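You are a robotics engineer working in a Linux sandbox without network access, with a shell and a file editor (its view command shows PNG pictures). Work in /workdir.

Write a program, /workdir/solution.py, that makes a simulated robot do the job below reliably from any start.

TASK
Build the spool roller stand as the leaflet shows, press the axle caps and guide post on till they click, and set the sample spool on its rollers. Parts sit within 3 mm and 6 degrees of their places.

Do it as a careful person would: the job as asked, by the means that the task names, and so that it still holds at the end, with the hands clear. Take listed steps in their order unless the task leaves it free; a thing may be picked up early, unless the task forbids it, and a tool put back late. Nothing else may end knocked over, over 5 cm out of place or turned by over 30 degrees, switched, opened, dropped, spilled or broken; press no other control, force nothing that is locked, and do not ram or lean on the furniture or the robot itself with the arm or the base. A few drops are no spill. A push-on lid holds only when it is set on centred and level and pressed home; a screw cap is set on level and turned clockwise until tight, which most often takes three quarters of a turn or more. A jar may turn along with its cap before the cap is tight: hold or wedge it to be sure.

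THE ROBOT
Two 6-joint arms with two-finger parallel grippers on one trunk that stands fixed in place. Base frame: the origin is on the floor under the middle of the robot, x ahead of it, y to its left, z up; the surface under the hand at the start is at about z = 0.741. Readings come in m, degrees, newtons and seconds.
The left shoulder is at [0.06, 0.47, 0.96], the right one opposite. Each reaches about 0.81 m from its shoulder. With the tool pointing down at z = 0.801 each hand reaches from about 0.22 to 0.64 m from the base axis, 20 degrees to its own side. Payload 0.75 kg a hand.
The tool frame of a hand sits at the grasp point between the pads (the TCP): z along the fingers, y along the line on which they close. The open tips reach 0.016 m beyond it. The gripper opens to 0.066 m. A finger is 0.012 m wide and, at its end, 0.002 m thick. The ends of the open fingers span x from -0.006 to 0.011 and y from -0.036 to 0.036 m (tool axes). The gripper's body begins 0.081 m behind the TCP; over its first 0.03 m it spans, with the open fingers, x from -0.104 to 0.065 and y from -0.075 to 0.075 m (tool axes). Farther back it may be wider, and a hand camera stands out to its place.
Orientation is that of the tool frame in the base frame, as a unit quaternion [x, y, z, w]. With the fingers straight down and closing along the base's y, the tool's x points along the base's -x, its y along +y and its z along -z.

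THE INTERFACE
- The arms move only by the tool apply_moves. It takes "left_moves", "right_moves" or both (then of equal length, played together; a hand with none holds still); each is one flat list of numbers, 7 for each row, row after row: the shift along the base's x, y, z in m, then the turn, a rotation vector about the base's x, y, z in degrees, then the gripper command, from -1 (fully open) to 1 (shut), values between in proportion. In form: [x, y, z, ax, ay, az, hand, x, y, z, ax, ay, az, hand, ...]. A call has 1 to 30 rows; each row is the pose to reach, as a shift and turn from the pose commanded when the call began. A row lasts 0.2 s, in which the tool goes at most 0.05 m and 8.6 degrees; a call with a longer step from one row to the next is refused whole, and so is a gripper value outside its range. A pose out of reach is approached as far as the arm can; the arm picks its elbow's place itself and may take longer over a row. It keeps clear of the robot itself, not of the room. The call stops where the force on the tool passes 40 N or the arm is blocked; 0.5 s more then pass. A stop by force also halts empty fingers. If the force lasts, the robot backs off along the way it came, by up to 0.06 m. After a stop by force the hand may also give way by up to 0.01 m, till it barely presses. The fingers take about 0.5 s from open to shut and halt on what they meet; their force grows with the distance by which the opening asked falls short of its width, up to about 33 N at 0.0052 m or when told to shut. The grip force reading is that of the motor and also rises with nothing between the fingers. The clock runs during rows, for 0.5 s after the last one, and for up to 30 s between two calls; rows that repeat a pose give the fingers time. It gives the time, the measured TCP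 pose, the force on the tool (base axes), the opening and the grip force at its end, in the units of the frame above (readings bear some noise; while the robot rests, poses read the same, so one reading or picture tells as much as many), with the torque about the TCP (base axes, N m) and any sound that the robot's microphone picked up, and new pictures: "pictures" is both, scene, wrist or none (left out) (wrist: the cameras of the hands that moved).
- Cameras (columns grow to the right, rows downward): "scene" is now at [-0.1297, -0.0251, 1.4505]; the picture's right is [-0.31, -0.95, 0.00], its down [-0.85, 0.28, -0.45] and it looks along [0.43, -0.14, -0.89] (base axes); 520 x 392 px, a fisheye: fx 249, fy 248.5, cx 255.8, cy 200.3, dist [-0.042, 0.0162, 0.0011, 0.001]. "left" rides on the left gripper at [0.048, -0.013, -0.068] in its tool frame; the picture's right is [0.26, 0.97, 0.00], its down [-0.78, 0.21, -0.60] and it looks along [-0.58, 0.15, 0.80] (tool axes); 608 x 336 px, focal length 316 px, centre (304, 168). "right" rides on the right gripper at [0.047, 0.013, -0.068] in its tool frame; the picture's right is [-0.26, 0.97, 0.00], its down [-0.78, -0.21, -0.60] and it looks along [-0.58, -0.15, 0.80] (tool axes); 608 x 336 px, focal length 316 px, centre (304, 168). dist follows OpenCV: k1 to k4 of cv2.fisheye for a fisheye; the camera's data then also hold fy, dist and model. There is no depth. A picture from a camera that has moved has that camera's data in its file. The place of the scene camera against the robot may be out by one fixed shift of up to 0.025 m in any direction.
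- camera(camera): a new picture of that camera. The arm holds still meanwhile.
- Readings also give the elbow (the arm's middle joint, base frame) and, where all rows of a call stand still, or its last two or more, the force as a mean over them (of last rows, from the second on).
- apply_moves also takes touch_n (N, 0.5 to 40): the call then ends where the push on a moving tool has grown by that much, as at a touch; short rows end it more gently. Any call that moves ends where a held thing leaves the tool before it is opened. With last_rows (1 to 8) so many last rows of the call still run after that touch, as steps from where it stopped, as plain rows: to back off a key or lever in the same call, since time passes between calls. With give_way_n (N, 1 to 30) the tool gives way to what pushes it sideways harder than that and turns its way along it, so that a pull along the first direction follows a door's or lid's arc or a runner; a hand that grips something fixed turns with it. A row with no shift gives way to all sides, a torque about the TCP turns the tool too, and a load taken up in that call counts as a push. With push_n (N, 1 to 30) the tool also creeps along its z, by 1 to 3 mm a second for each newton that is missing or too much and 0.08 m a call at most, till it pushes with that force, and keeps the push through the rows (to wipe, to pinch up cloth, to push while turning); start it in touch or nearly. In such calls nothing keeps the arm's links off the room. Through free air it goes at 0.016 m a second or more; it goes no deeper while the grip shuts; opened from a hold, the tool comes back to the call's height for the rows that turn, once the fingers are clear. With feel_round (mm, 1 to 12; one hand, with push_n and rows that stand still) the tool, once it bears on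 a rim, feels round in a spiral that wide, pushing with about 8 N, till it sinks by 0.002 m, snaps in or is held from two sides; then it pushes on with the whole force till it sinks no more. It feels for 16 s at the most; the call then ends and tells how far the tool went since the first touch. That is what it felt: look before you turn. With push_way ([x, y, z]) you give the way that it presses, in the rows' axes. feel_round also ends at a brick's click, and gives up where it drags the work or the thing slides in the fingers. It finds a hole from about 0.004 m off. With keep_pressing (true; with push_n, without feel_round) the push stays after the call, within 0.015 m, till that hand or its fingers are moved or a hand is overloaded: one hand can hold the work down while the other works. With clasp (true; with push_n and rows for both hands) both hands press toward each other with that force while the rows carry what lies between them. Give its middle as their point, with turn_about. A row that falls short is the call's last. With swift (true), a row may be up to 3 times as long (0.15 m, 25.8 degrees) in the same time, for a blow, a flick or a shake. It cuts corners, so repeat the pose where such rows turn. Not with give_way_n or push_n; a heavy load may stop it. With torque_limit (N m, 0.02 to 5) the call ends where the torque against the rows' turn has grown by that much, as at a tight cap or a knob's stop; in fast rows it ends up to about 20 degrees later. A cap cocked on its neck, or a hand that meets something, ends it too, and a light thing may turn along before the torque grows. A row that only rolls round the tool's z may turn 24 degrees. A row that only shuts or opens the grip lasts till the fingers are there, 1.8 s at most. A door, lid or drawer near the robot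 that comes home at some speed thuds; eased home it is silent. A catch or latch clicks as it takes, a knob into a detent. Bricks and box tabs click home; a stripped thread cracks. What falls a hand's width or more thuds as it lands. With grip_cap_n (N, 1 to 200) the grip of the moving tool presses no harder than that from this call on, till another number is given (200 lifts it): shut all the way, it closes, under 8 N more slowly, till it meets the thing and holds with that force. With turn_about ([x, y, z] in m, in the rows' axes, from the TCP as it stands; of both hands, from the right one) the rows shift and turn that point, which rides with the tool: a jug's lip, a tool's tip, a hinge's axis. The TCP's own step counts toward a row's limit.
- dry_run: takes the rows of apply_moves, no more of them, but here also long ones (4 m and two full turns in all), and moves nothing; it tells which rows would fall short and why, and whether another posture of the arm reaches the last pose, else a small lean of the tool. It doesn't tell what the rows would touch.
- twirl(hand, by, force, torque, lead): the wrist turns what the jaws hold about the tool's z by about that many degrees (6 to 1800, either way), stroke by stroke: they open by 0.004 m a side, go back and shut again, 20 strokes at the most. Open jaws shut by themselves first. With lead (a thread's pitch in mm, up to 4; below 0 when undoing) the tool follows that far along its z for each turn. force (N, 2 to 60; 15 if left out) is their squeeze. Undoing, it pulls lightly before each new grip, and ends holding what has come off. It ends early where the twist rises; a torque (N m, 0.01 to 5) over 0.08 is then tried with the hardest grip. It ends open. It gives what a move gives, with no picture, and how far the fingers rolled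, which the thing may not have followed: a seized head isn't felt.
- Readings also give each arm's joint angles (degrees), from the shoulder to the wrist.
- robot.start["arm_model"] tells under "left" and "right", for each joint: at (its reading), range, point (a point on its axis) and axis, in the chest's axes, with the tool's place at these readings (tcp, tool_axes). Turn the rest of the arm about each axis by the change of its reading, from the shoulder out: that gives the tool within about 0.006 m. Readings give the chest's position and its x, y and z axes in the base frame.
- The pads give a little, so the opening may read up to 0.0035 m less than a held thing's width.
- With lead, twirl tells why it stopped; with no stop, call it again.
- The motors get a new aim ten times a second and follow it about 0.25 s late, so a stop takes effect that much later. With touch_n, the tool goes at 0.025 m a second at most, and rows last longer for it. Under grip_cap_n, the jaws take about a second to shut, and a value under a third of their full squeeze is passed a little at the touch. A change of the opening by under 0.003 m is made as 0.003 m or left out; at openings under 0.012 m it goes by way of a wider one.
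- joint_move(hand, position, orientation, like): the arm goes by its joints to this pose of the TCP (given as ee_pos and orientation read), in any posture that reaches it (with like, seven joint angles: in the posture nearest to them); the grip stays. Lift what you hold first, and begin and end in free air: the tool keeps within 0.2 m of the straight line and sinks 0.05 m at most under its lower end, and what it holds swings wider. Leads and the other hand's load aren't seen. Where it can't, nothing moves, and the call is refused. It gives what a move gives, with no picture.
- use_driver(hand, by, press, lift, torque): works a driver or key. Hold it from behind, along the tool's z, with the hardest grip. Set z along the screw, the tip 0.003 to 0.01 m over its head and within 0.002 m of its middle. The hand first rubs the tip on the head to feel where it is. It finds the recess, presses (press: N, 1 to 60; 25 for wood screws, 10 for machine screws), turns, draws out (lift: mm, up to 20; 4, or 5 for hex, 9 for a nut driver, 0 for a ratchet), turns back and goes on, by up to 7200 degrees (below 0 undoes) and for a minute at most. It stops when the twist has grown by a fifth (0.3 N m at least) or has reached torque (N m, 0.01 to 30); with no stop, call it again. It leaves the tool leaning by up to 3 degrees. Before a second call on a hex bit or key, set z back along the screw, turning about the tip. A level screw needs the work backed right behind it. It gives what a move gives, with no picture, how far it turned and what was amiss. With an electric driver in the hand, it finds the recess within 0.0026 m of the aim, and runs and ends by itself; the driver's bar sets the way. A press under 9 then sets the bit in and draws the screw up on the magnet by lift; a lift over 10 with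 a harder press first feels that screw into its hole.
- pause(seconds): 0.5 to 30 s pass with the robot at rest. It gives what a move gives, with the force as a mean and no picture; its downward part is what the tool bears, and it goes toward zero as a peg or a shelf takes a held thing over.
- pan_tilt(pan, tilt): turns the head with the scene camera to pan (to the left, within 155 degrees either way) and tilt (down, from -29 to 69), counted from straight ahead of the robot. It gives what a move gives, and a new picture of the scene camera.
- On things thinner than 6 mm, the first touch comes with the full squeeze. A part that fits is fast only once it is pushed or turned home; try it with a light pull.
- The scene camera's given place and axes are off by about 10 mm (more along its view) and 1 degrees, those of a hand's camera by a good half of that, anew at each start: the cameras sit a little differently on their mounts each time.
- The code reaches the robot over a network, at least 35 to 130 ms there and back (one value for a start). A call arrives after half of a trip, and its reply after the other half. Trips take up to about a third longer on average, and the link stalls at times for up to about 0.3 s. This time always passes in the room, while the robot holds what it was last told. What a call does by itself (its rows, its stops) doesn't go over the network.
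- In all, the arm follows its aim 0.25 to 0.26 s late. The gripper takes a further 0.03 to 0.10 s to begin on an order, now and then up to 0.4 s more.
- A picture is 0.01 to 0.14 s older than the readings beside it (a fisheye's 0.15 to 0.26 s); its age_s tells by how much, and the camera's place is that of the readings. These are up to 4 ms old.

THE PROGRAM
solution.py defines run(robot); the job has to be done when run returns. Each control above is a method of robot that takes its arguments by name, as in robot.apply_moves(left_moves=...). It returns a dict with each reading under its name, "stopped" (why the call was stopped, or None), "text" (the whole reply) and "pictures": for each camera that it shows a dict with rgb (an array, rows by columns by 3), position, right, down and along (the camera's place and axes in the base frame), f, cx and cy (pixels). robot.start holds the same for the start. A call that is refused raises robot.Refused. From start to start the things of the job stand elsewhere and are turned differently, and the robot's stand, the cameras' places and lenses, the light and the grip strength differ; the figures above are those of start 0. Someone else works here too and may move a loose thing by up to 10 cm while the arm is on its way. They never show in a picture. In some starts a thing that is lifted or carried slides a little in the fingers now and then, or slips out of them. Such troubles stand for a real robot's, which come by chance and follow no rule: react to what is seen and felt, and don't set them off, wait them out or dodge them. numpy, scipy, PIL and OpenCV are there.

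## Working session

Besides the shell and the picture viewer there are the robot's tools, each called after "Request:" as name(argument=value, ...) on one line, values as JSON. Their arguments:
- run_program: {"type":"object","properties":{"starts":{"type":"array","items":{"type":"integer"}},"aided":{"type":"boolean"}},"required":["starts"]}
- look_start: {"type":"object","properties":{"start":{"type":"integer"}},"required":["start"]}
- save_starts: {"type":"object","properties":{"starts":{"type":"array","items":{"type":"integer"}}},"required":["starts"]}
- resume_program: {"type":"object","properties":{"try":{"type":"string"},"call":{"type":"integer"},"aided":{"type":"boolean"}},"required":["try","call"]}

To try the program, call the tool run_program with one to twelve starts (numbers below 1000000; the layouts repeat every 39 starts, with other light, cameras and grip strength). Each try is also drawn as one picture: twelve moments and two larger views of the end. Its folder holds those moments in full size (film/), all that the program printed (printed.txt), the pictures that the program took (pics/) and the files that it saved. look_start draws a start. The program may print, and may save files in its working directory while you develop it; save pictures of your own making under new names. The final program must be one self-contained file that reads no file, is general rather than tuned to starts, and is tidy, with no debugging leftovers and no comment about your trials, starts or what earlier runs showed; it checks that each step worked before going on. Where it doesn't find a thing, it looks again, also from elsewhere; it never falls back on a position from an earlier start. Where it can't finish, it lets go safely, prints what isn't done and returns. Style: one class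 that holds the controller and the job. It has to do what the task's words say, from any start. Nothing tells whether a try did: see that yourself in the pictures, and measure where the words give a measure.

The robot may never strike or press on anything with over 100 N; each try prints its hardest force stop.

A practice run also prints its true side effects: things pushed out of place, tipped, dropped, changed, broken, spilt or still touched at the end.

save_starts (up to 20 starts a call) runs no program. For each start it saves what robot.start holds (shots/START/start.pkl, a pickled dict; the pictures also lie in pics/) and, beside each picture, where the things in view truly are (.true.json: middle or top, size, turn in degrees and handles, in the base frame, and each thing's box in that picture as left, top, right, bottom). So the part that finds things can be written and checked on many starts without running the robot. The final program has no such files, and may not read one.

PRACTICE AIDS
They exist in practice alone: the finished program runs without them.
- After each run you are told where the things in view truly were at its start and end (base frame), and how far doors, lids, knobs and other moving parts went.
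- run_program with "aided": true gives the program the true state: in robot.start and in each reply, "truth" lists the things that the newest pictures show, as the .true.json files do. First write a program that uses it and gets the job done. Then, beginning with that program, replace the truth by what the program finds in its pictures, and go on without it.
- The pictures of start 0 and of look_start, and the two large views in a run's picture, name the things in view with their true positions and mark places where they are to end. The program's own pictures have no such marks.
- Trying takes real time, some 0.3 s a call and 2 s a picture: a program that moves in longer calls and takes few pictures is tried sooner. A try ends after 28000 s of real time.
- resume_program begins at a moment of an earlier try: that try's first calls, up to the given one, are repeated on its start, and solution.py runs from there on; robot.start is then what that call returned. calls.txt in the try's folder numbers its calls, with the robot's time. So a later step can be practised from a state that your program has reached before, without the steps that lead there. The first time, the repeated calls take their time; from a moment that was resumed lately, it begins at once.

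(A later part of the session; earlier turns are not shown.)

```bash
cd /workdir && python3 - <<'E'
import sys; sys.path.insert(0,'tools')
from lay import things
names={}
for s in range(40):
    for t in things(s): names.setdefault(t['name'],t)
for n,t in names.items(): print(t)
E
python3 -c "
import cv2,numpy as np
ims=[cv2.imread(f'runs/003_start4/pics/000_{s}.png') for s in ('left','right')]
cv2.imwrite('v/a.png',cv2.resize(np.vstack(ims),None,fx=2,fy=2,interpolation=cv2.INTER_CUBIC))
"
```

```text
{'name': 'axle rack', 'centre': [0.458, -0.217, 0.75], 'size': [0.15, 0.25, 0.019], 'yaw': -92.0, 'tilt': 0, 'foot_top_z': [0.741, 0.76]}
{'name': 'bearing rack', 'centre': [0.495, 0.204, 0.752], 'size': [0.15, 0.26, 0.021], 'yaw': -85.0, 'tilt': 0, 'foot_top_z': [0.741, 0.762], 'box': [174, 0, 320, 180]}
{'name': 'black axle cap', 'centre': [0.423, 0.355, 0.75], 'size': [0.017, 0.02, 0.014], 'yaw': 75.0, 'tilt': 90, 'foot_top_z': [0.741, 0.758], 'box': [368, 59, 386, 78]}
{'name': 'blue bearing', 'centre': [0.387, 0.23, 0.761], 'size': [0.022, 0.022, 0.007], 'yaw': -175.0, 'tilt': 90, 'foot_top_z': [0.75, 0.772], 'box': [278, 1, 288, 25]}
{'name': 'filament guide post', 'centre': [0.327, 0.022, 0.775], 'size': [0.02, 0.012, 0.067], 'yaw': -114.0, 'tilt': 0, 'foot_top_z': [0.741, 0.808]}
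{'name': 'flanged roller', 'centre': [0.525, 0.207, 0.763], 'size': [0.03, 0.03, 0.056], 'yaw': -175.0, 'tilt': 90, 'foot_top_z': [0.748, 0.778], 'box': [218, 111, 265, 139]}
{'name': 'planet gear', 'centre': [0.514, -0.374, 0.754], 'size': [0.041, 0.041, 0.025], 'yaw': -84.0, 'tilt': 0, 'foot_top_z': [0.741, 0.766]}
{'name': 'ring gear', 'centre': [0.411, -0.477, 0.753], 'size': [0.141, 0.143, 0.024], 'yaw': -91.0, 'tilt': 0, 'foot_top_z': [0.741, 0.765]}
{'name': 'roller stand base', 'centre': [0.49, -0.024, 0.754], 'size': [0.086, 0.16, 0.025], 'yaw': 17.0, 'tilt': 0, 'foot_top_z': [0.741, 0.766], 'box': [0, 3, 119, 82]}
{'name': 'small sample spool', 'centre': [0.511, -0.218, 0.815], 'size': [0.14, 0.14, 0.045], 'yaw': -2.0, 'tilt': 90, 'foot_top_z': [0.743, 0.887]}
{'name': 'steel axle', 'centre': [0.35, -0.217, 0.759], 'size': [0.017, 0.02, 0.112], 'yaw': -3.0, 'tilt': 90, 'foot_top_z': [0.75, 0.768]}
{'name': 'roller stand leaflet', 'centre': [0.808, -0.1, 0.874], 'size': [0.42, 0.193, 0.265], 'yaw': -82.0, 'tilt': 0, 'foot_top_z': [0.741, 1.006], 'box': [0, 233, 189, 336]}
{'name': 'blue t-shirt', 'centre': [0.492, 0.716, 0.767], 'corners': [[0.382, 0.694, 0.76], [0.499, 0.621, 0.761], [0.597, 0.751, 0.755], [0.432, 0.83, 0.75]], 'top_z': 0.81, 'own_corners': [[0.443, 0.691, 0.748], [0.496, 0.722, 0.747], [0.527, 0.655, 0.746], [0.444, 0.829, 0.746]], 'lies_open': 0.22, 'neck': [0.536, 0.753, 0.747], 'box': [501, 77, 608, 226]}
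```

View /workdir/v/a.png

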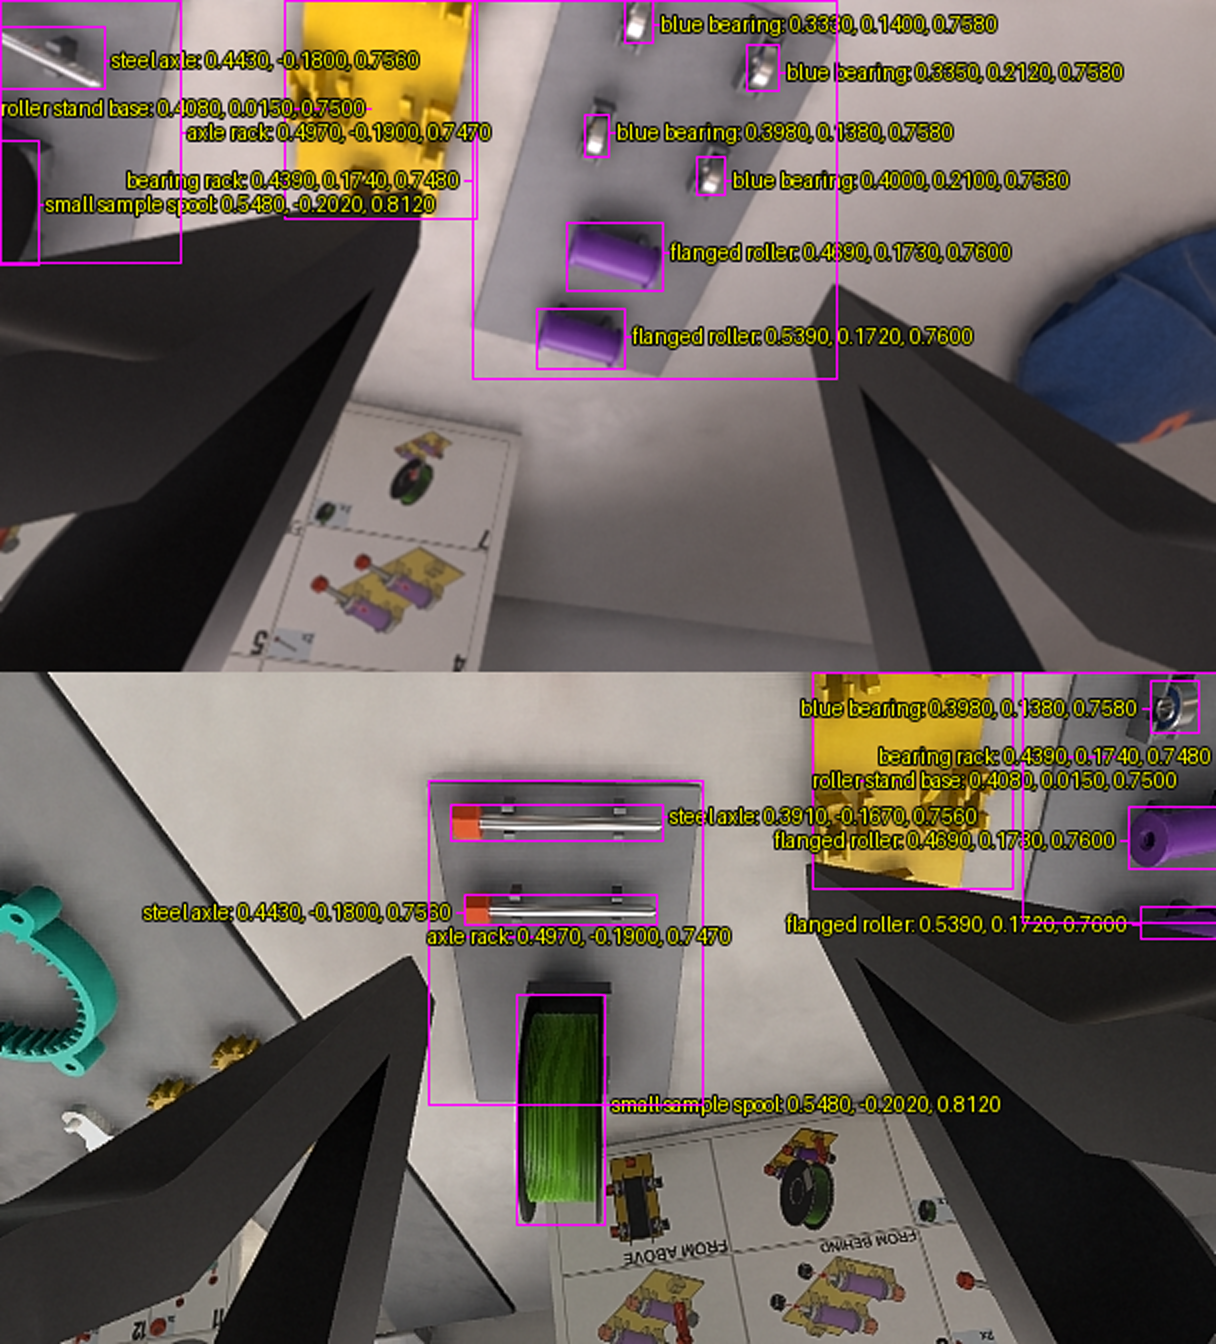

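```bash
cd /workdir && python3 tools/lay.py 4 && cat > tools/exlib.py <<'E'
import numpy as np, cv2, pickle, json
from scipy.spatial.transform import Rotation as Rot
DOWN=Rot.from_quat([0,1,0,0])
CAM={'left':(np.array([0.048,-0.013,-0.068]),np.array([[0.26,0.97,0],[-0.78,0.21,-0.60],[-0.58,0.15,0.80]]).T),
     'right':(np.array([0.047,0.013,-0.068]),np.array([[-0.26,0.97,0],[-0.78,-0.21,-0.60],[-0.58,-0.15,0.80]]).T)}
def rz(a): return Rot.from_euler('z',a,degrees=True)
def ry(a): return Rot.from_euler('y',a,degrees=True)
def rx(a): return Rot.from_euler('x',a,degrees=True)
class Ex:
    def __init__(s,robot):
        s.r=robot; s.last=robot.start
        s.cmd={h:[np.array(s.last[h+'_ee_pos']),Rot.from_quat(s.last[h+'_orientation'])] for h in('left','right')}
        s.g={'left':-1,'right':-1}
        s.truth={}
        s.log=[]
    def pos(s,h): return np.array(s.last[h+'_ee_pos'])
    def rot(s,h): return Rot.from_quat(s.last[h+'_orientation'])
    def go(s,h,p=None,R=None,g=None,v=0.045,w=8,hold=0,**kw):
        p0,R0=s.cmd[h]
        p=p0 if p is None else np.array(p,float); R=R0 if R is None else R
        if g is not None: s.g[h]=g
        rv=(R*R0.inv()).as_rotvec(degrees=True)
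        n=max(1,int(np.ceil(max(np.linalg.norm(p-p0)/v,np.linalg.norm(rv)/w))))
        if n+hold>30:
            s.go(h,(p+p0)/2,Rot.from_rotvec(rv/2,degrees=True)*R0,v=v,w=w)
            return s.go(h,p,R,v=v,w=w,hold=hold,**kw)
        rows=[]
        for i in list(range(1,n+1))+[n]*hold: rows+= [*((p-p0)*i/n),*(rv*i/n),s.g[h]]
        s.last=s.r.apply_moves(**{h+'_moves':[float(x) for x in rows]},**kw)
        s.cmd[h]=[p,R]
        if s.last['stopped']: print('STOP',s.last['stopped'])
        return s.last
    def campose(s,h,c,target,down):
        z=np.array(target,float)-c; z/=np.linalg.norm(z)
        x=np.cross(down,z); x/=np.linalg.norm(x); y=np.cross(z,x)
        R=Rot.from_matrix(np.array([x,y,z]).T)*Rot.from_matrix(CAM[h][1]).inv()
        return np.array(c)-R.apply(CAM[h][0]),R
    def snap(s,cam,name=None):
        r=s.r.camera(camera=cam)
        s.log.append((name,cam,r,{k:v for k,v in s.last.items() if k!='pictures'}))
        return r
    def save(s): pickle.dump(s.log,open('log.pkl','wb'))
E
cat > tools/e1.py <<'E'
def run(robot):
    e=Ex(robot)
    print([m for m in dir(robot) if not m.startswith('_')])
    print(robot.start.get('truth'))
    r=robot.pan_tilt(pan=0,tilt=50); print(r['text'], r.keys())
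    e.go('left',[0.33,0.35,1.05])
    for y in (0.13,0.0,-0.13):
      for z in (0.95,0.85):
        c=np.array([0.61 if z>0.9 else 0.585,y,z+0.07])
        if y<-0.1 and z<0.9: c[2]+=0.07; c[0]+=0.03
        p,R=e.campose('right',c,[0.79 if z>0.9 else 0.75,y,z-0.02],[0,0,1])
        r=e.go('right',p,R)
        print(p,r['text'])
        r=e.snap('right')
      e.go('right',p+[0,0,0.1],R)
    print(r.keys(), r['text'], r['truth'])
    e.save()
E
cat tools/exlib.py tools/e1.py > solution.py
```

```text
--- 4
axle rack [0.497, -0.19, 0.747] [0.15, 0.25, 0.019] -103.0 0 [0.738, 0.756] 
bearing rack [0.439, 0.174, 0.748] [0.15, 0.26, 0.021] -91.0 0 [0.738, 0.759] 
blue bearing [0.335, 0.212, 0.758] [0.022, 0.022, 0.007] 179.0 90 [0.747, 0.769] 
blue bearing [0.333, 0.14, 0.758] [0.022, 0.022, 0.007] 179.0 90 [0.747, 0.769] 
blue bearing [0.4, 0.21, 0.758] [0.022, 0.022, 0.007] 179.0 90 [0.747, 0.769] 
blue bearing [0.398, 0.138, 0.758] [0.022, 0.022, 0.007] 179.0 90 [0.747, 0.769] 
filament guide post [0.301, -0.159, 0.771] [0.02, 0.012, 0.067] -100.0 0 [0.738, 0.805] 
flanged roller [0.469, 0.173, 0.76] [0.03, 0.03, 0.056] 179.0 90 [0.745, 0.775] 
flanged roller [0.539, 0.172, 0.76] [0.03, 0.03, 0.056] 179.0 90 [0.745, 0.775] 
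roller stand base [0.408, 0.015, 0.75] [0.086, 0.16, 0.025] 90.0 0 [0.738, 0.763] 
small sample spool [0.548, -0.202, 0.812] [0.14, 0.14, 0.045] -13.0 90 [0.74, 0.883] 
steel axle [0.391, -0.167, 0.756] [0.017, 0.02, 0.112] -15.0 90 [0.747, 0.764] 
steel axle [0.443, -0.18, 0.756] [0.017, 0.02, 0.112] -15.0 90 [0.747, 0.764] 
```

Request:
run_program(starts=[4], aided=true)

```text
start 4: the program ran to its end; ended at 15 s after 17 calls; force stops 0; side effects: none; picture: runs/004_start4/film.png
truly, at the start (base frame, m): roller stand base middle [0.408, 0.015, 0.75], turned 90.0 degrees; blue bearing middle [0.335, 0.212, 0.758], turned 179.0 degrees; blue bearing middle [0.333, 0.14, 0.758], turned 179.0 degrees; blue bearing middle [0.4, 0.21, 0.758], turned 179.0 degrees; blue bearing middle [0.398, 0.138, 0.758], turned 179.0 degrees; flanged roller middle [0.469, 0.173, 0.76], turned 179.0 degrees; flanged roller middle [0.539, 0.172, 0.76], turned 179.0 degrees; steel axle middle [0.391, -0.167, 0.756], turned -15.0 degrees; steel axle middle [0.443, -0.18, 0.756], turned -15.0 degrees; small sample spool middle [0.548, -0.202, 0.812], turned -13.0 degrees; filament guide post middle [0.301, -0.159, 0.771], turned -100.0 degrees; bearing rack middle [0.439, 0.174, 0.748], turned -91.0 degrees; axle rack middle [0.497, -0.19, 0.747], turned -103.0 degrees
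truly, at the end (base frame, m): roller stand base middle [0.408, 0.015, 0.75], turned 90.0 degrees; blue bearing middle [0.335, 0.212, 0.758], turned 179.0 degrees; blue bearing middle [0.333, 0.14, 0.758], turned 179.0 degrees; blue bearing middle [0.4, 0.21, 0.758], turned 179.0 degrees; blue bearing middle [0.398, 0.138, 0.758], turned 179.0 degrees; flanged roller middle [0.469, 0.173, 0.76], turned 179.0 degrees; flanged roller middle [0.539, 0.172, 0.76], turned 179.0 degrees; steel axle middle [0.391, -0.167, 0.756], turned -15.0 degrees; steel axle middle [0.443, -0.18, 0.756], turned -15.0 degrees; small sample spool middle [0.548, -0.202, 0.812], turned -13.0 degrees; filament guide post middle [0.301, -0.159, 0.771], turned -100.0 degrees; axle rack middle [0.497, -0.19, 0.747], turned -103.0 degrees; planet gear middle [0.518, -0.44, 0.75], turned -80.0 degrees; planet gear middle [0.599, -0.451, 0.75], turned -73.0 degrees; bearing rack middle [0.439, 0.174, 0.748], turned -91.0 degrees; planet gear middle [0.547, -0.514, 0.75], turned -87.0 degrees
.0, 0.0001, 0.9601]
chest axes: [[1.0, 0.0, 0.0], [0.0, 1.0, 0.0], [0.0, 0.0, 1.0]]
head pan, tilt: [0.0, 50.0]
dict_keys(['stopped', 'text', 'taken', 'truth', 'pictures']) taken [{'name': 'roller stand base', 'centre': [0.408, 0.015, 0.75], 'size': [0.086, 0.16, 0.025], 'yaw': 90.0, 'tilt': 0, 'foot_top_z': [0.738, 0.763]}, {'name': 'blue bearing', 'centre': [0.335, 0.212, 0.758], 'size': [0.022, 0.022, 0.007], 'yaw': 179.0, 'tilt': 90, 'foot_top_z': [0.747, 0.769]}, {'name': 'blue bearing', 'centre': [0.333, 0.14, 0.758], 'size': [0.022, 0.022, 0.007], 'yaw': 179.0, 'tilt': 90, 'foot_top_z': [0.747, 0.769]}, {'name': 'blue bearing', 'centre': [0.4, 0.21, 0.758], 'size': [0.022, 0.022, 0.007], 'yaw': 179.0, 'tilt':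 90, 'foot_top_z': [0.747, 0.769]}, {'name': 'blue bearing', 'centre': [0.398, 0.138, 0.758], 'size': [0.022, 0.022, 0.007], 'yaw': 179.0, 'tilt': 90, 'foot_top_z': [0.747, 0.769]}, {'name': 'flanged roller', 'centre': [0.469, 0.173, 0.76], 'size': [0.03, 0.03, 0.056], 'yaw': 179.0, 'tilt': 90, 'foot_top_z': [0.745, 0.775]}, {'name': 'flanged roller', 'centre': [0.539, 0.172, 0.76], 'size': [0.03, 0.03, 0.056], 'yaw': 179.0, 'tilt': 90, 'foot_top_z': [0.745, 0.775]}, {'name': 'steel axle', 'centre': [0.391, -0.167, 0.756], 'size': [0.017, 0.02, 0.112], 'yaw': -15.0, 'tilt': 90, 'foot_top_z': [0.747, 0.764]}, {'name': 'steel axle', 'centre': [0.443, -0.18, 0.756], 'size': [0.017, 0.02, 0.112], 'yaw': -15.0, 'tilt': 90, 'foot_top_z': [0.747, 0.764]}, {'name': 'small sample spool', 'centre': [0.548, -0.202, 0.812], 'size': [0.14, 0.14, 0.045], 'yaw': -13.0, 'tilt': 90, 'foot_top_z': [0.74, 0.883]}, {'name': 'filament guide post', 'centre': [0.301, -0.159, 0.771], 'size': [0.02, 0.012, 0.067], 'yaw': -100.0, 'tilt': 0, 'foot_top_z': [0.738, 0.805]}, {'name': 'axle rack', 'centre': [0.497, -0.19, 0.747], 'size': [0.15, 0.25, 0.019], 'yaw': -103.0, 'tilt': 0, 'foot_top_z': [0.738, 0.756]}, {'name': 'planet gear', 'centre': [0.518, -0.44, 0.75], 'size': [0.041, 0.041, 0.025], 'yaw': -80.0, 'tilt': 0, 'foot_top_z': [0.738, 0.763]}, {'name': 'planet gear', 'centre': [0.599, -0.451, 0.75], 'size': [0.041, 0.041, 0.025], 'yaw': -73.0, 'tilt': 0, 'foot_top_z': [0.738, 0.763]}, {'name': 'planet gear', 'centre': [0.547, -0.514, 0.75], 'size': [0.041, 0.041, 0.025], 'yaw': -87.0, 'tilt': 0, 'foot_top_z': [0.738, 0.763]}, {'name': 'ring gear', 'centre': [0.422, -0.55, 0.75], 'size': [0.141, 0.143, 0.024], 'yaw': -87.0, 'tilt': 0, 'foot_top_z': [0.738, 0.762]}]
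```

```bash
cd /workdir && ls runs/004_start4 runs/004_start4/* && cut -c1-300 runs/004_start4/printed.txt | head -70; cut -c1-200 runs/004_start4/calls.txt; cat > tools/mont.py <<'E'
import sys,cv2,numpy as np
# mont.py out cols scale rot files...
out,cols,sc,rot=sys.argv[1],int(sys.argv[2]),float(sys.argv[3]),int(sys.argv[4])
ims=[]
for f in sys.argv[5:]:
    im=cv2.imread(f)
    if rot: im=im[::-1,::-1].copy()
    im=cv2.resize(im,None,fx=sc,fy=sc,interpolation=cv2.INTER_CUBIC if sc>1 else cv2.INTER_AREA)
    cv2.putText(im,f.split('/')[-1][:-4],(3,12),0,0.4,(0,255,0),1)
    ims.append(im)
H=max(i.shape[0] for i in ims);W=max(i.shape[1] for i in ims)
ims=[cv2.copyMakeBorder(i,0,H-i.shape[0],0,W-i.shape[1],0) for i in ims]
while len(ims)%cols: ims.append(ims[0]*0)
cv2.imwrite(out,np.vstack([np.hstack(ims[i:i+cols]) for i in range(0,len(ims),cols)]))
E
python3 tools/mont.py v/a.png 2 1.6 1 runs/004_start4/pics/*[1-9]_right.png
```

```text
runs/004_start4/calls.txt
runs/004_start4/film.png
runs/004_start4/log.pkl
runs/004_start4/printed.txt
runs/004_start4/solution.py

runs/004_start4:
calls.txt
film
film.png
log.pkl
pics
printed.txt
solution.py

runs/004_start4/film:
00_0s.png
01_0s.png
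02_1s.png
03_1s.png
04_1s.png
05_7s.png
06_7s.png
07_12s.png
08_12s.png
09_12s.png
10_15s.png
11_15s.png

runs/004_start4/pics:
000_left.json
000_left.png
000_right.json
000_right.png
000_scene.json
000_scene.png
001_scene.json
001_scene.png
004_right.json
004_right.png
006_right.json
006_right.png
010_right.json
010_right.png
012_right.json
012_right.png
015_right.json
015_right.png
018_right.json
018_right.png
['Refused', 'start']
[{'name': 'roller stand base', 'centre': [0.408, 0.015, 0.75], 'size': [0.086, 0.16, 0.025], 'yaw': 90.0, 'tilt': 0, 'foot_top_z': [0.738, 0.763]}, {'name': 'blue bearing', 'centre': [0.335, 0.212, 0.758], 'size': [0.022, 0.022, 0.007], 'yaw': 179.0, 'tilt': 90, 'foot_top_z': [0.747, 0.769]}, {'name
time: 1.2
left_ee_pos: [0.3328, 0.1206, 1.0458]
left_orientation: [0.002, 1.0, 0.009, -0.006]
left_contact_force: [2.2, -2.6, 3.0]
left_wrist_torque: [0.05, 0.11, 0.02]
left_grip_width: 0.066
left_grip_force: 0.0
left_joint angles: [52.0, 17.8, 0.0, 68.8, 0.0, 94.7, 51.8]
left_elbow: [0.1509, 0.3529, 1.2279]
right_ee_pos: [0.327, -0.132, 1.015]
right_orientation: [-0.002, 1.0, -0.01, -0.007]
right_contact_force: [0.9, 0.2, -0.1]
right_wrist_torque: [0.02, 0.08, 0.05]
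right_grip_width: 0.066
right_grip_force: 0.0
right_joint angles: [51.7, 15.2, 0.0, 78.4, 0.0, 87.7, 51.4]
right_elbow: [0.144, -0.3628, 1.2342]
chest position: [0.0, 0.0001, 0.9601]
chest axes: [[1.0, 0.0, 0.0], [0.0, 1.0, 0.0], [0.0, 0.0, 1.0]]
head pan, tilt: [0.0, 50.0] dict_keys(['stopped', 'text', 'time', 'left_ee_pos', 'left_orientation', 'left_contact_force', 'left_wrist_torque', 'left_grip_width', 'left_grip_force', 'left_joint angles', 'left_elbow', 'right_ee_pos', 'right_orientation', 'right_contact_force', 'right_wrist_torque', '
[0.68412968 0.12939055 0.98118738] time: 4.7
left_ee_pos: [0.3305, 0.3472, 1.056]
left_orientation: [0.002, 1.0, 0.004, -0.008]
left_contact_force: [4.9, -3.7, 2.4]
left_wrist_torque: [0.03, 0.01, 0.06]
left_grip_width: 0.066
left_grip_force: 0.0
left_joint angles: [24.5, -11.1, 0.0, 103.0, -0.1, 89.1, 24.3]
left_elbow: [0.061, 0.47, 1.266]
right_ee_pos: [0.4418, -0.0449, 1.0046]
right_orientation: [-0.044, 0.996, -0.01, 0.071]
right_contact_force: [-1.3, -1.2, -0.4]
right_wrist_torque: [0.07, -0.02, -0.02]
right_grip_width: 0.066
right_grip_force: 0.2
right_joint angles: [50.4, 53.3, 0.0, 15.1, -7.1, 106.9, 43.0]
right_elbow: [0.2361, -0.2571, 1.092]
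right hand out of reach, approached as far as the arm can: row 4 (row 4: the arm is stretched; short by 0.032 m and 2.0 degrees)
right joints allow a turn about the tool's z of: [130.0, -210.0]
chest position: [0.0, 0.0001, 0.9601]
chest axes: [[1.0, 0.0, 0.0], [0.0, 1.0, 0.0], [0.0, 0.0, 1.0]]
head pan, tilt: [0.0, 50.0]
[0.65769716 0.12939055 0.87856631] time: 6.1
left_ee_pos: [0.3305, 0.3472, 1.056]
left_orientation: [0.002, 1.0, 0.004, -0.008]
left_contact_force: [4.7, -3.0, 3.2]
left_wrist_torque: [0.03, 0.05, 0.07]
left_grip_width: 0.066
left_grip_force: 0.0
left_joint angles: [24.5, -11.1, 0.0, 103.0, -0.1, 89.1, 24.3]
left_elbow: [0.061, 0.47, 1.266]
right_ee_pos: [0.4191, -0.0493, 0.8883]
right_orientation: [-0.045, 0.998, -0.023, 0.046]
right_contact_force: [8.5, 10.4, -1.1]
right_wrist_torque: [-0.04, -0.03, 0.07]
right_grip_width: 0.066
right_grip_force: 0.1
right_joint angles: [51.6, 44.1, 0.0, 55.0, -5.9, 79.6, 47.3]
right_elbow: [0.2157, -0.2729, 1.134]
right joints allow a turn about the tool's z of: [120.0, -220.0]
chest position: [0.0, 0.0001, 0.9601]
chest axes: [[1.0, 0.0, 0.0], [0.0, 1.0, 0.0], [0.0, 0.0, 1.0]]
head pan, tilt: [0.0, 50.0]
[ 6.84129677e-01 -6.09452472e-04  9.81187378e-01] time: 8.6
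left_ee_pos: [0.3305, 0.3472, 1.056]
left_orientation: [0.002, 1.0, 0.004, -0.008]
left_contact_force: [5.1, -3.5, 1.9]
left_wrist_torque: [0.02, 0.03, 0.09]
1 1.2 s pan_tilt
2 3.0 s apply_moves
3 4.7 s apply_moves
4 4.8 s camera
5 6.1 s apply_moves
6 6.2 s camera
7 7.4 s apply_moves
8 8.6 s apply_moves
9 8.7 s camera
10 9.9 s apply_moves
11 10.0 s camera
12 11.2 s apply_moves
13 12.4 s apply_moves
14 12.5 s camera
15 13.7 s apply_moves
16 13.8 s camera
17 15.0 s apply_moves
```

View /workdir/v/a.png

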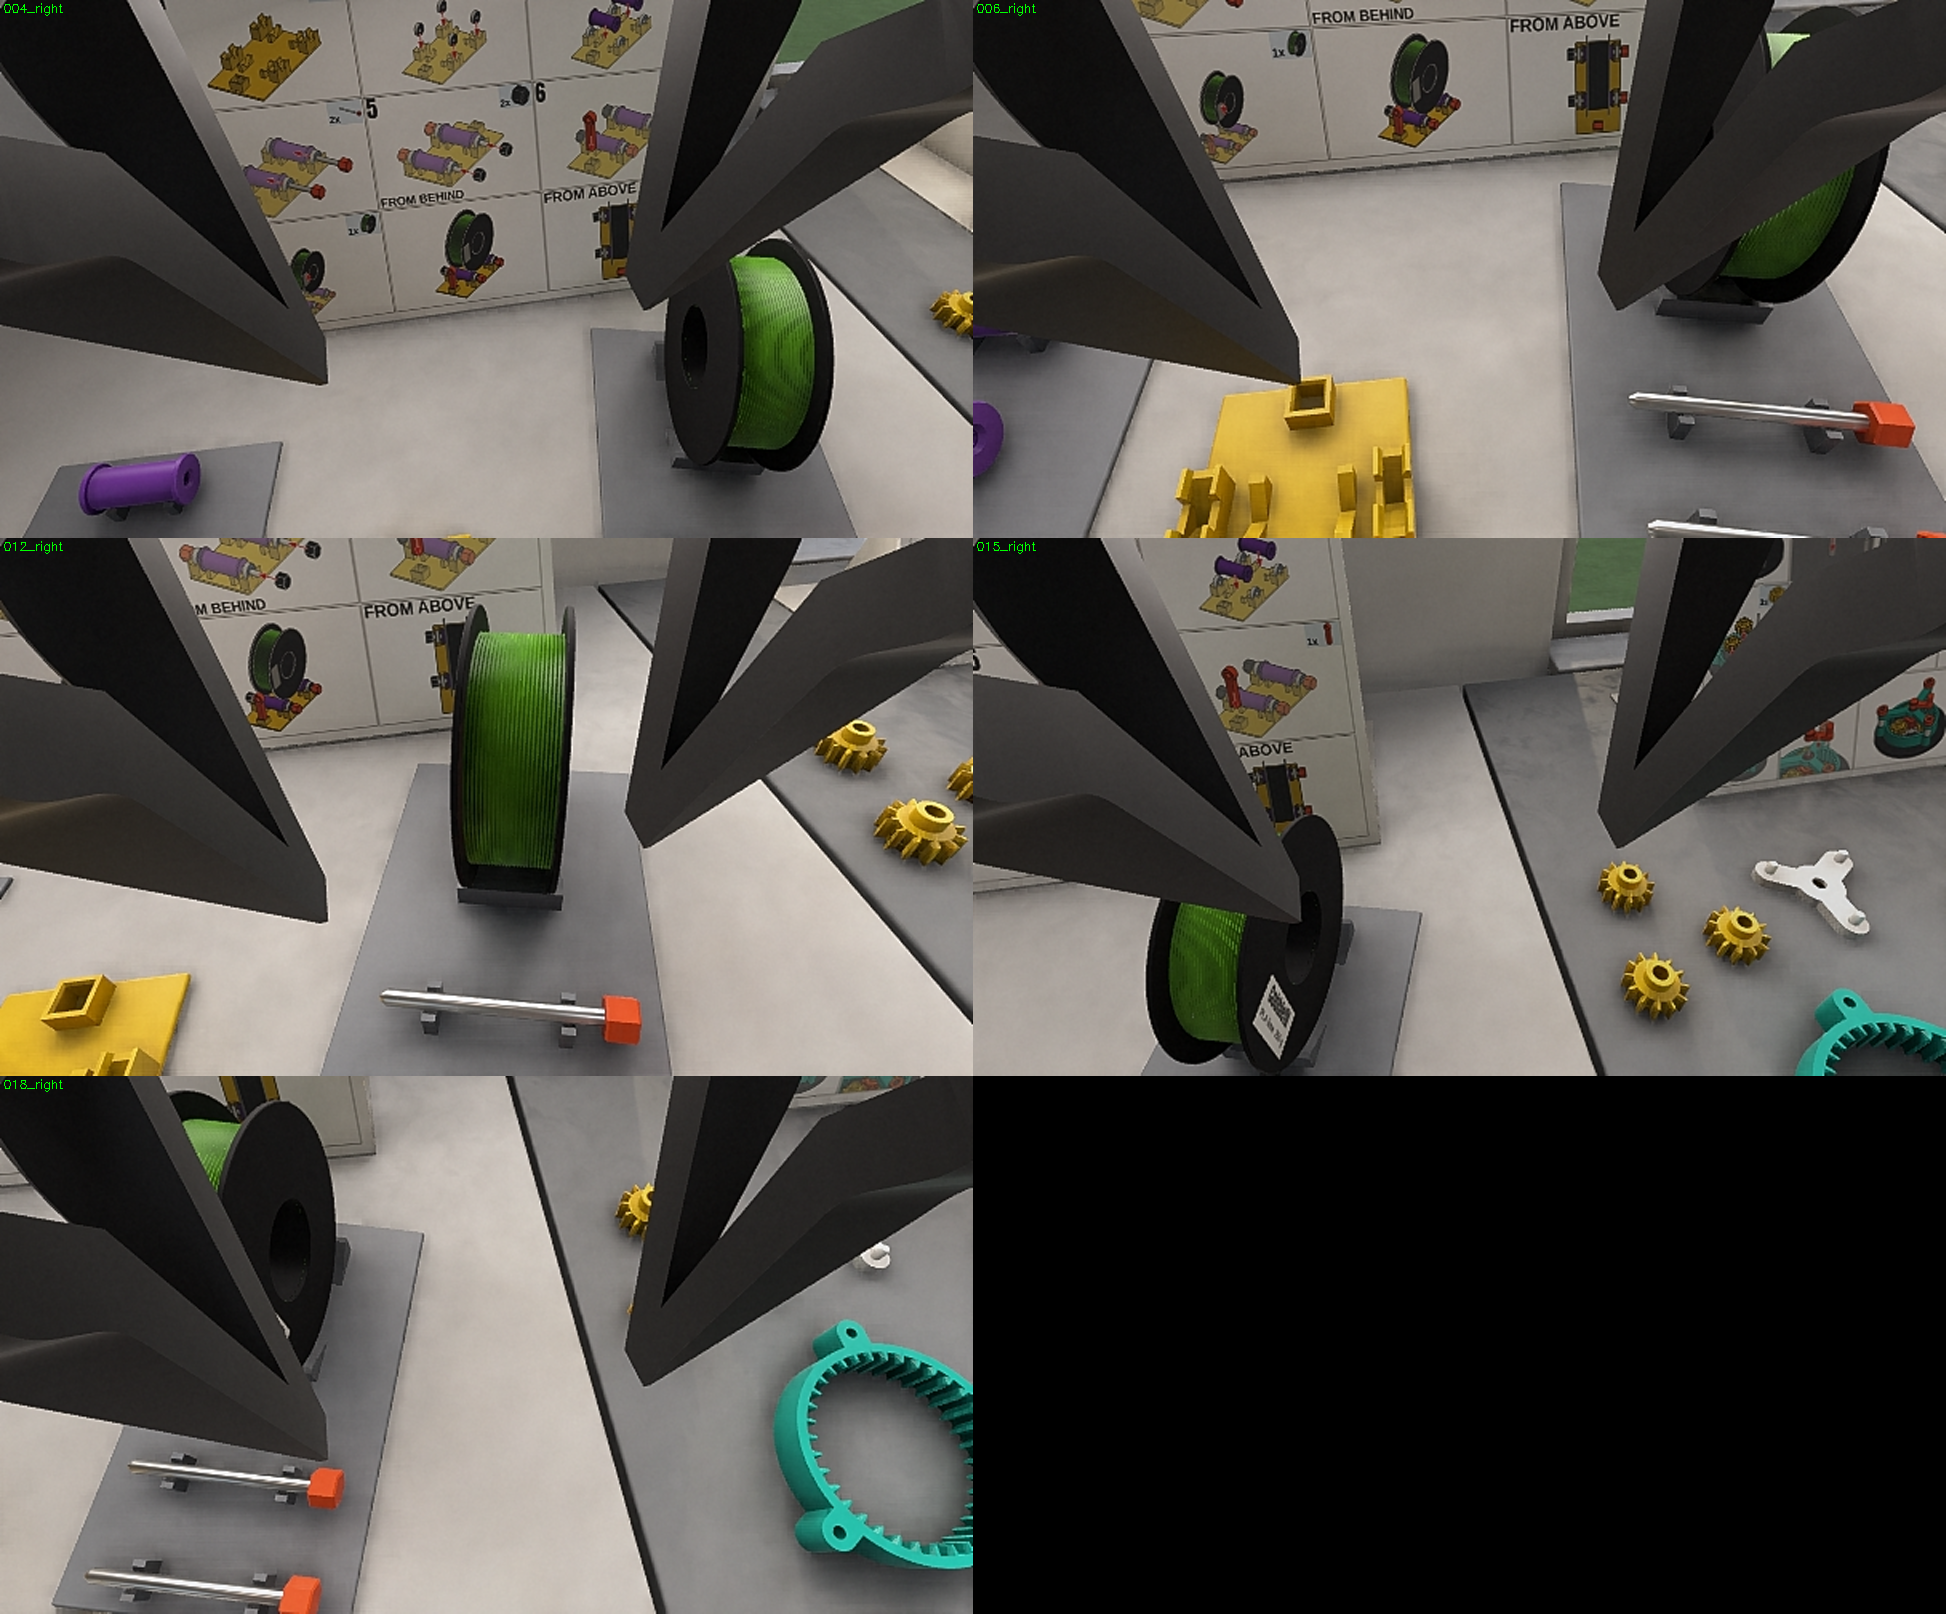

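```bash
cd /workdir && cat > tools/exlib.py <<'E'
import numpy as np, cv2, pickle, json
from scipy.spatial.transform import Rotation as Rot
DOWN=Rot.from_quat([0,1,0,0])
CAM={'left':(np.array([0.048,-0.013,-0.068]),np.array([[0.26,0.97,0],[-0.78,0.21,-0.60],[-0.58,0.15,0.80]]).T),
     'right':(np.array([0.047,0.013,-0.068]),np.array([[-0.26,0.97,0],[-0.78,-0.21,-0.60],[-0.58,-0.15,0.80]]).T)}
SH={'left':np.array([0.06,0.47,0.96]),'right':np.array([0.06,-0.47,0.96])}
np.set_printoptions(precision=4,suppress=True,linewidth=200)
def rz(a): return Rot.from_euler('z',a,degrees=True)
def ry(a): return Rot.from_euler('y',a,degrees=True)
def rx(a): return Rot.from_euler('x',a,degrees=True)
class Ex:
    def __init__(s,robot):
        s.r=robot; s.last=robot.start
        s.cmd={h:[np.array(s.last[h+'_ee_pos']),Rot.from_quat(s.last[h+'_orientation'])] for h in('left','right')}
        s.g={'left':-1,'right':-1}
        s.log=[]
    def pos(s,h): return np.array(s.last[h+'_ee_pos'])
    def rot(s,h): return Rot.from_quat(s.last[h+'_orientation'])
    def reach(s,h,p,R): return np.linalg.norm(p-R.apply([0,0,0.2])-SH[h])
    def go(s,h,p=None,R=None,g=None,v=0.035,w=7,hold=0,wrist=True,**kw):
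        p0,R0=s.cmd[h]
        p=p0 if p is None else np.array(p,float); R=R0 if R is None else R
        if s.reach(h,p,R)>0.595: print('TOO FAR',h,p,s.reach(h,p,R)); return None
        if g is not None: s.g[h]=g
        rv=(R*R0.inv()).as_rotvec(degrees=True)
        o=np.array([0,0,0.2 if wrist else 0]); w0=p0-R0.apply(o); w1=p-R.apply(o)
        n=max(1,int(np.ceil(max(np.linalg.norm(p-p0)/v,np.linalg.norm(rv)/w))))
        def at(t):
            Rt=Rot.from_rotvec(rv*t,degrees=True)*R0
            return w0+(w1-w0)*t+Rt.apply(o),Rt
        if n+hold>30:
            s.go(h,*at(0.5),v=v,w=w)
            return s.go(h,p,R,v=v,w=w,hold=hold,**kw)
        rows=[]
        for i in list(range(1,n+1))+[n]*hold: rows+= [*(at(i/n)[0]-p0),*(rv*i/n),s.g[h]]
        s.last=s.r.apply_moves(**{h+'_moves':[float(x) for x in rows]},**kw)
        s.cmd[h]=[p,R]
        if s.last['stopped'] or 'out of reach' in s.last['text']:
            print('STOP',s.last['stopped'],[l for l in s.last['text'].split('\n') if 'reach' in l]); s.cmd[h]=[s.pos(h),s.rot(h)]
        return s.last
    def campose(s,h,c,target,down):
        z=np.array(target,float)-c; z/=np.linalg.norm(z)
        x=np.cross(down,z); x/=np.linalg.norm(x); y=np.cross(z,x)
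        R=Rot.from_matrix(np.array([x,y,z]).T)*Rot.from_matrix(CAM[h][1]).inv()
        return np.array(c)-R.apply(CAM[h][0]),R
    def snap(s,cam,name=None):
        r=s.r.camera(camera=cam)
        s.log.append((name,cam,r,{k:v for k,v in s.last.items() if k!='pictures'}))
        return r
    def save(s): pickle.dump(s.log,open('log.pkl','wb'))
E
cat > tools/e1.py <<'E'
def run(robot):
    e=Ex(robot)
    r=robot.pan_tilt(pan=0,tilt=40)
    for h,ys in (('left',(0.13,0.02)),('right',(-0.13,-0.02))):
      o='left' if h=='right' else 'right'
      e.go(o,[0.33,0.35*np.sign(SH[o][1]),1.05],DOWN)
      for y in ys:
        for z in (0.94,0.865,0.79):
          t=np.array([0.8+(z-0.87)*0.5,y,z])
          d=t-SH[h]; d[2]=0; d/=np.linalg.norm(d); d=d*0.7+[0.3,0,-0.45 if not(h=='right' and z<0.9) else -0.9]; d/=np.linalg.norm(d)
          for dist in np.arange(0.15,0.4,0.01):
            p,R=e.campose(h,t-d*dist,t+[0,0,0.01],[0,0,1])
            if e.reach(h,p,R)<0.59: break
          e.go(h,p,R); r=e.snap(h); print(dist,[t for t in r['truth'] if 'leaf' in t['name']])
        e.go(h,p+[-0.05,0,0.05],R)
    e.save()
E
cat tools/exlib.py tools/e1.py > solution.py
```

```text
(no output)
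```

Request:
run_program(starts=[4], aided=true)

```text
start 4: the program ran to its end; ended at 23 s after 25 calls; force stops 0; side effects: none; picture: runs/005_start4/film.png
truly, at the start (base frame, m): roller stand base middle [0.408, 0.015, 0.75], turned 90.0 degrees; blue bearing middle [0.335, 0.212, 0.758], turned 179.0 degrees; blue bearing middle [0.333, 0.14, 0.758], turned 179.0 degrees; blue bearing middle [0.4, 0.21, 0.758], turned 179.0 degrees; blue bearing middle [0.398, 0.138, 0.758], turned 179.0 degrees; flanged roller middle [0.469, 0.173, 0.76], turned 179.0 degrees; flanged roller middle [0.539, 0.172, 0.76], turned 179.0 degrees; steel axle middle [0.391, -0.167, 0.756], turned -15.0 degrees; steel axle middle [0.443, -0.18, 0.756], turned -15.0 degrees; small sample spool middle [0.548, -0.202, 0.812], turned -13.0 degrees; filament guide post middle [0.301, -0.159, 0.771], turned -100.0 degrees; bearing rack middle [0.439, 0.174, 0.748], turned -91.0 degrees; axle rack middle [0.497, -0.19, 0.747], turned -103.0 degrees
truly, at the end (base frame, m): roller stand base middle [0.408, 0.015, 0.75], turned 90.0 degrees; flanged roller middle [0.469, 0.173, 0.76], turned 179.0 degrees; flanged roller middle [0.539, 0.172, 0.76], turned 179.0 degrees; steel axle middle [0.391, -0.167, 0.756], turned -15.0 degrees; steel axle middle [0.443, -0.18, 0.756], turned -15.0 degrees; small sample spool middle [0.548, -0.202, 0.812], turned -13.0 degrees; filament guide post middle [0.301, -0.159, 0.771], turned -100.0 degrees; axle rack middle [0.497, -0.19, 0.747], turned -103.0 degrees; roller stand leaflet middle [0.765, -0.048, 0.87], turned -88.0 degrees; planet gear middle [0.518, -0.44, 0.75], turned -80.0 degrees; planet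 gear middle [0.599, -0.451, 0.75], turned -73.0 degrees; bearing rack middle [0.439, 0.174, 0.748], turned -91.0 degrees; blue t-shirt middle [0.431, 0.587, 0.759], its own corners (two of the hem, then the upper outer ends) [[0.382, 0.561, 0.741], [0.435, 0.593, 0.739], [0.467, 0.527, 0.739], [0.381, 0.699, 0.739]], the middle of its top edge [0.475, 0.624, 0.739], 22% lying open; planet gear middle [0.547, -0.514, 0.75], turned -87.0 degrees
0.3300000000000002 [{'name': 'roller stand leaflet', 'centre': [0.765, -0.048, 0.87], 'size': [0.42, 0.193, 0.265], 'yaw': -88.0, 'tilt': 0, 'foot_top_z': [0.738, 1.003]}]
0.24000000000000007 [{'name': 'roller stand leaflet', 'centre': [0.765, -0.048, 0.87], 'size': [0.42, 0.193, 0.265], 'yaw': -88.0, 'tilt': 0, 'foot_top_z': [0.738, 1.003]}]
0.19000000000000003 [{'name': 'roller stand leaflet', 'centre': [0.765, -0.048, 0.87], 'size': [0.42, 0.193, 0.265], 'yaw': -88.0, 'tilt': 0, 'foot_top_z': [0.738, 1.003]}]
TOO FAR left [0.577  0.1206 1.0696] 0.5989551706000749
0.39000000000000024 [{'name': 'roller stand leaflet', 'centre': [0.765, -0.048, 0.87], 'size': [0.42, 0.193, 0.265], 'yaw': -88.0, 'tilt': 0, 'foot_top_z': [0.738, 1.003]}]
0.3200000000000002 [{'name': 'roller stand leaflet', 'centre': [0.765, -0.048, 0.87], 'size': [0.42, 0.193, 0.265], 'yaw': -88.0, 'tilt': 0, 'foot_top_z': [0.738, 1.003]}]
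0.2600000000000001 [{'name': 'roller stand leaflet', 'centre': [0.765, -0.048, 0.87], 'size': [0.42, 0.193, 0.265], 'yaw': -88.0, 'tilt': 0, 'foot_top_z': [0.738, 1.003]}]
0.3300000000000002 [{'name': 'roller stand leaflet', 'centre': [0.765, -0.048, 0.87], 'size': [0.42, 0.193, 0.265], 'yaw': -88.0, 'tilt': 0, 'foot_top_z': [0.738, 1.003]}]
TOO FAR right [ 0.5824 -0.198   1.0722] 0.6291649630831276
0.39000000000000024 [{'name': 'roller stand leaflet', 'centre': [0.765, -0.048, 0.87], 'size': [0.42, 0.193, 0.265], 'yaw': -88.0, 'tilt': 0, 'foot_top_z': [0.738, 1.003]}]
0.3400000000000002 [{'name': 'roller stand leaflet', 'centre': [0.765, -0.048, 0.87], 'size': [0.42, 0.193, 0.265], 'yaw': -88.0, 'tilt': 0, 'foot_top_z': [0.738, 1.003]}]
TOO FAR right [ 0.5763 -0.1211  1.0691] 0.5979555752511984
0.39000000000000024 [{'name': 'roller stand leaflet', 'centre': [0.765, -0.048, 0.87], 'size': [0.42, 0.193, 0.265], 'yaw': -88.0, 'tilt': 0, 'foot_top_z': [0.738, 1.003]}]
TOO FAR right [ 0.5898 -0.105   1.0735] 0.679263272127478
0.39000000000000024 [{'name': 'roller stand leaflet', 'centre': [0.765, -0.048, 0.87], 'size': [0.42, 0.193, 0.265], 'yaw': -88.0, 'tilt': 0, 'foot_top_z': [0.738, 1.003]}]
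TOO FAR right [ 0.554  -0.1084  0.9988] 0.6201267013799739
0.39000000000000024 [{'name': 'roller stand leaflet', 'centre': [0.765, -0.048, 0.87], 'size': [0.42, 0.193, 0.265], 'yaw': -88.0, 'tilt': 0, 'foot_top_z': [0.738, 1.003]}]
TOO FAR right [ 0.504  -0.1084  1.0488] 0.6060509609194726
```

```bash
cd /workdir && for s in $(seq 0 38); do python3 - <<E
import sys; sys.path.insert(0,'tools')
from lay import things
for t in things($s):
    if 'leaf' in t['name']: print($s,t['centre'],t['yaw'])
E
done
cat > tools/e1.py <<'E'
def run(robot):
    e=Ex(robot)
    h='left'
    e.go('right',[0.33,-0.35,1.05],DOWN)
    p,R=e.campose(h,np.array([0.35,0.35,1.1]),[0.7,0.45,0.87],[0,0,1])
    e.go(h,p,R); r=e.snap(h)
    L=[t for t in r['truth'] if 'stand leaf' in t['name']][0]; print(L)
    Y=rz(L['yaw']+90); C=np.array(L['centre'])
    for y in (0.135,0,-0.135):
        for z in (0.065,-0.01,-0.085):
          t=C+Y.apply([z*0.6,y,z])
          d=Y.apply([1,0,-0.7]); d/=np.linalg.norm(d)
          for dist in np.arange(0.15,0.4,0.01):
            p,R=e.campose(h,t-d*dist,t+[0,0,0.0],[0,0,1])
            if e.reach(h,p,R)<0.59: break
          e.go(h,p,R); r=e.snap(h); print(dist)
        e.go(h,p+[-0.03,0,0.1],R)
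    e.save()
E
cat tools/exlib.py tools/e1.py > solution.py
```

```text
7 [0.808, -0.1, 0.874] -82.0
10 [0.793, 0.029, 0.867] -100.0
20 [0.706, -0.593, 0.863] -133.0
21 [0.646, 0.558, 0.869] -48.0
31 [0.756, -0.022, 0.876] -85.0
37 [0.742, 0.116, 0.875] -82.0
```

Request:
run_program(starts=[21], aided=true)

```text
start 21: the program ran to its end; ended at 22 s after 23 calls; force stops 0; side effects: none; picture: runs/006_start21/film.png
truly, at the start (base frame, m): roller stand base middle [0.403, 0.229, 0.748], turned -166.0 degrees; blue bearing middle [0.292, 0.341, 0.756], turned -138.0 degrees; blue bearing middle [0.292, 0.438, 0.756], turned -138.0 degrees; blue bearing middle [0.34, 0.384, 0.756], turned -138.0 degrees; flanged roller middle [0.368, 0.458, 0.758], turned -138.0 degrees; flanged roller middle [0.42, 0.505, 0.758], turned -138.0 degrees; steel axle middle [0.486, 0.058, 0.754], turned 33.0 degrees; steel axle middle [0.529, 0.088, 0.754], turned 33.0 degrees; small sample spool middle [0.616, 0.153, 0.81], turned 35.0 degrees; filament guide post middle [0.362, 0.101, 0.769], turned -40.0 degrees; bearing rack middle [0.346, 0.438, 0.746], turned -48.0 degrees; axle rack middle [0.572, 0.123, 0.745], turned -55.0 degrees; roller stand leaflet middle [0.646, 0.558, 0.869], turned -48.0 degrees
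truly, at the end (base frame, m): roller stand base middle [0.403, 0.229, 0.748], turned -166.0 degrees; flanged roller middle [0.368, 0.458, 0.758], turned -138.0 degrees; flanged roller middle [0.42, 0.505, 0.758], turned -138.0 degrees; steel axle middle [0.486, 0.058, 0.754], turned 33.0 degrees; steel axle middle [0.529, 0.088, 0.754], turned 33.0 degrees; small sample spool middle [0.616, 0.153, 0.81], turned 35.0 degrees; filament guide post middle [0.362, 0.101, 0.769], turned -40.0 degrees; roller stand leaflet middle [0.646, 0.558, 0.869], turned -48.0 degrees; axle rack middle [0.572, 0.123, 0.745], turned -55.0 degrees; bearing rack middle [0.346, 0.438, 0.746], turned -48.0 degrees; planet gear middle [0.778, 0.052, 0.748], turned -38.0 degrees; planet gear middle [0.706, 0.014, 0.748], turned -45.0 degrees
{'name': 'roller stand leaflet', 'centre': [0.646, 0.558, 0.869], 'size': [0.42, 0.193, 0.265], 'yaw': -48.0, 'tilt': 0, 'foot_top_z': [0.736, 1.001]}
0.15
0.15
0.15
0.15
0.15
0.15
TOO FAR left [0.5786 0.3161 1.1087] 0.6133374303023947
0.39000000000000024
0.20000000000000004
0.15
```

```bash
cd /workdir && python3 tools/mont.py v/a.png 3 1.1 1 $(ls runs/006_start21/pics/*_left.png | tail -9)
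```

```text
(no output)
```

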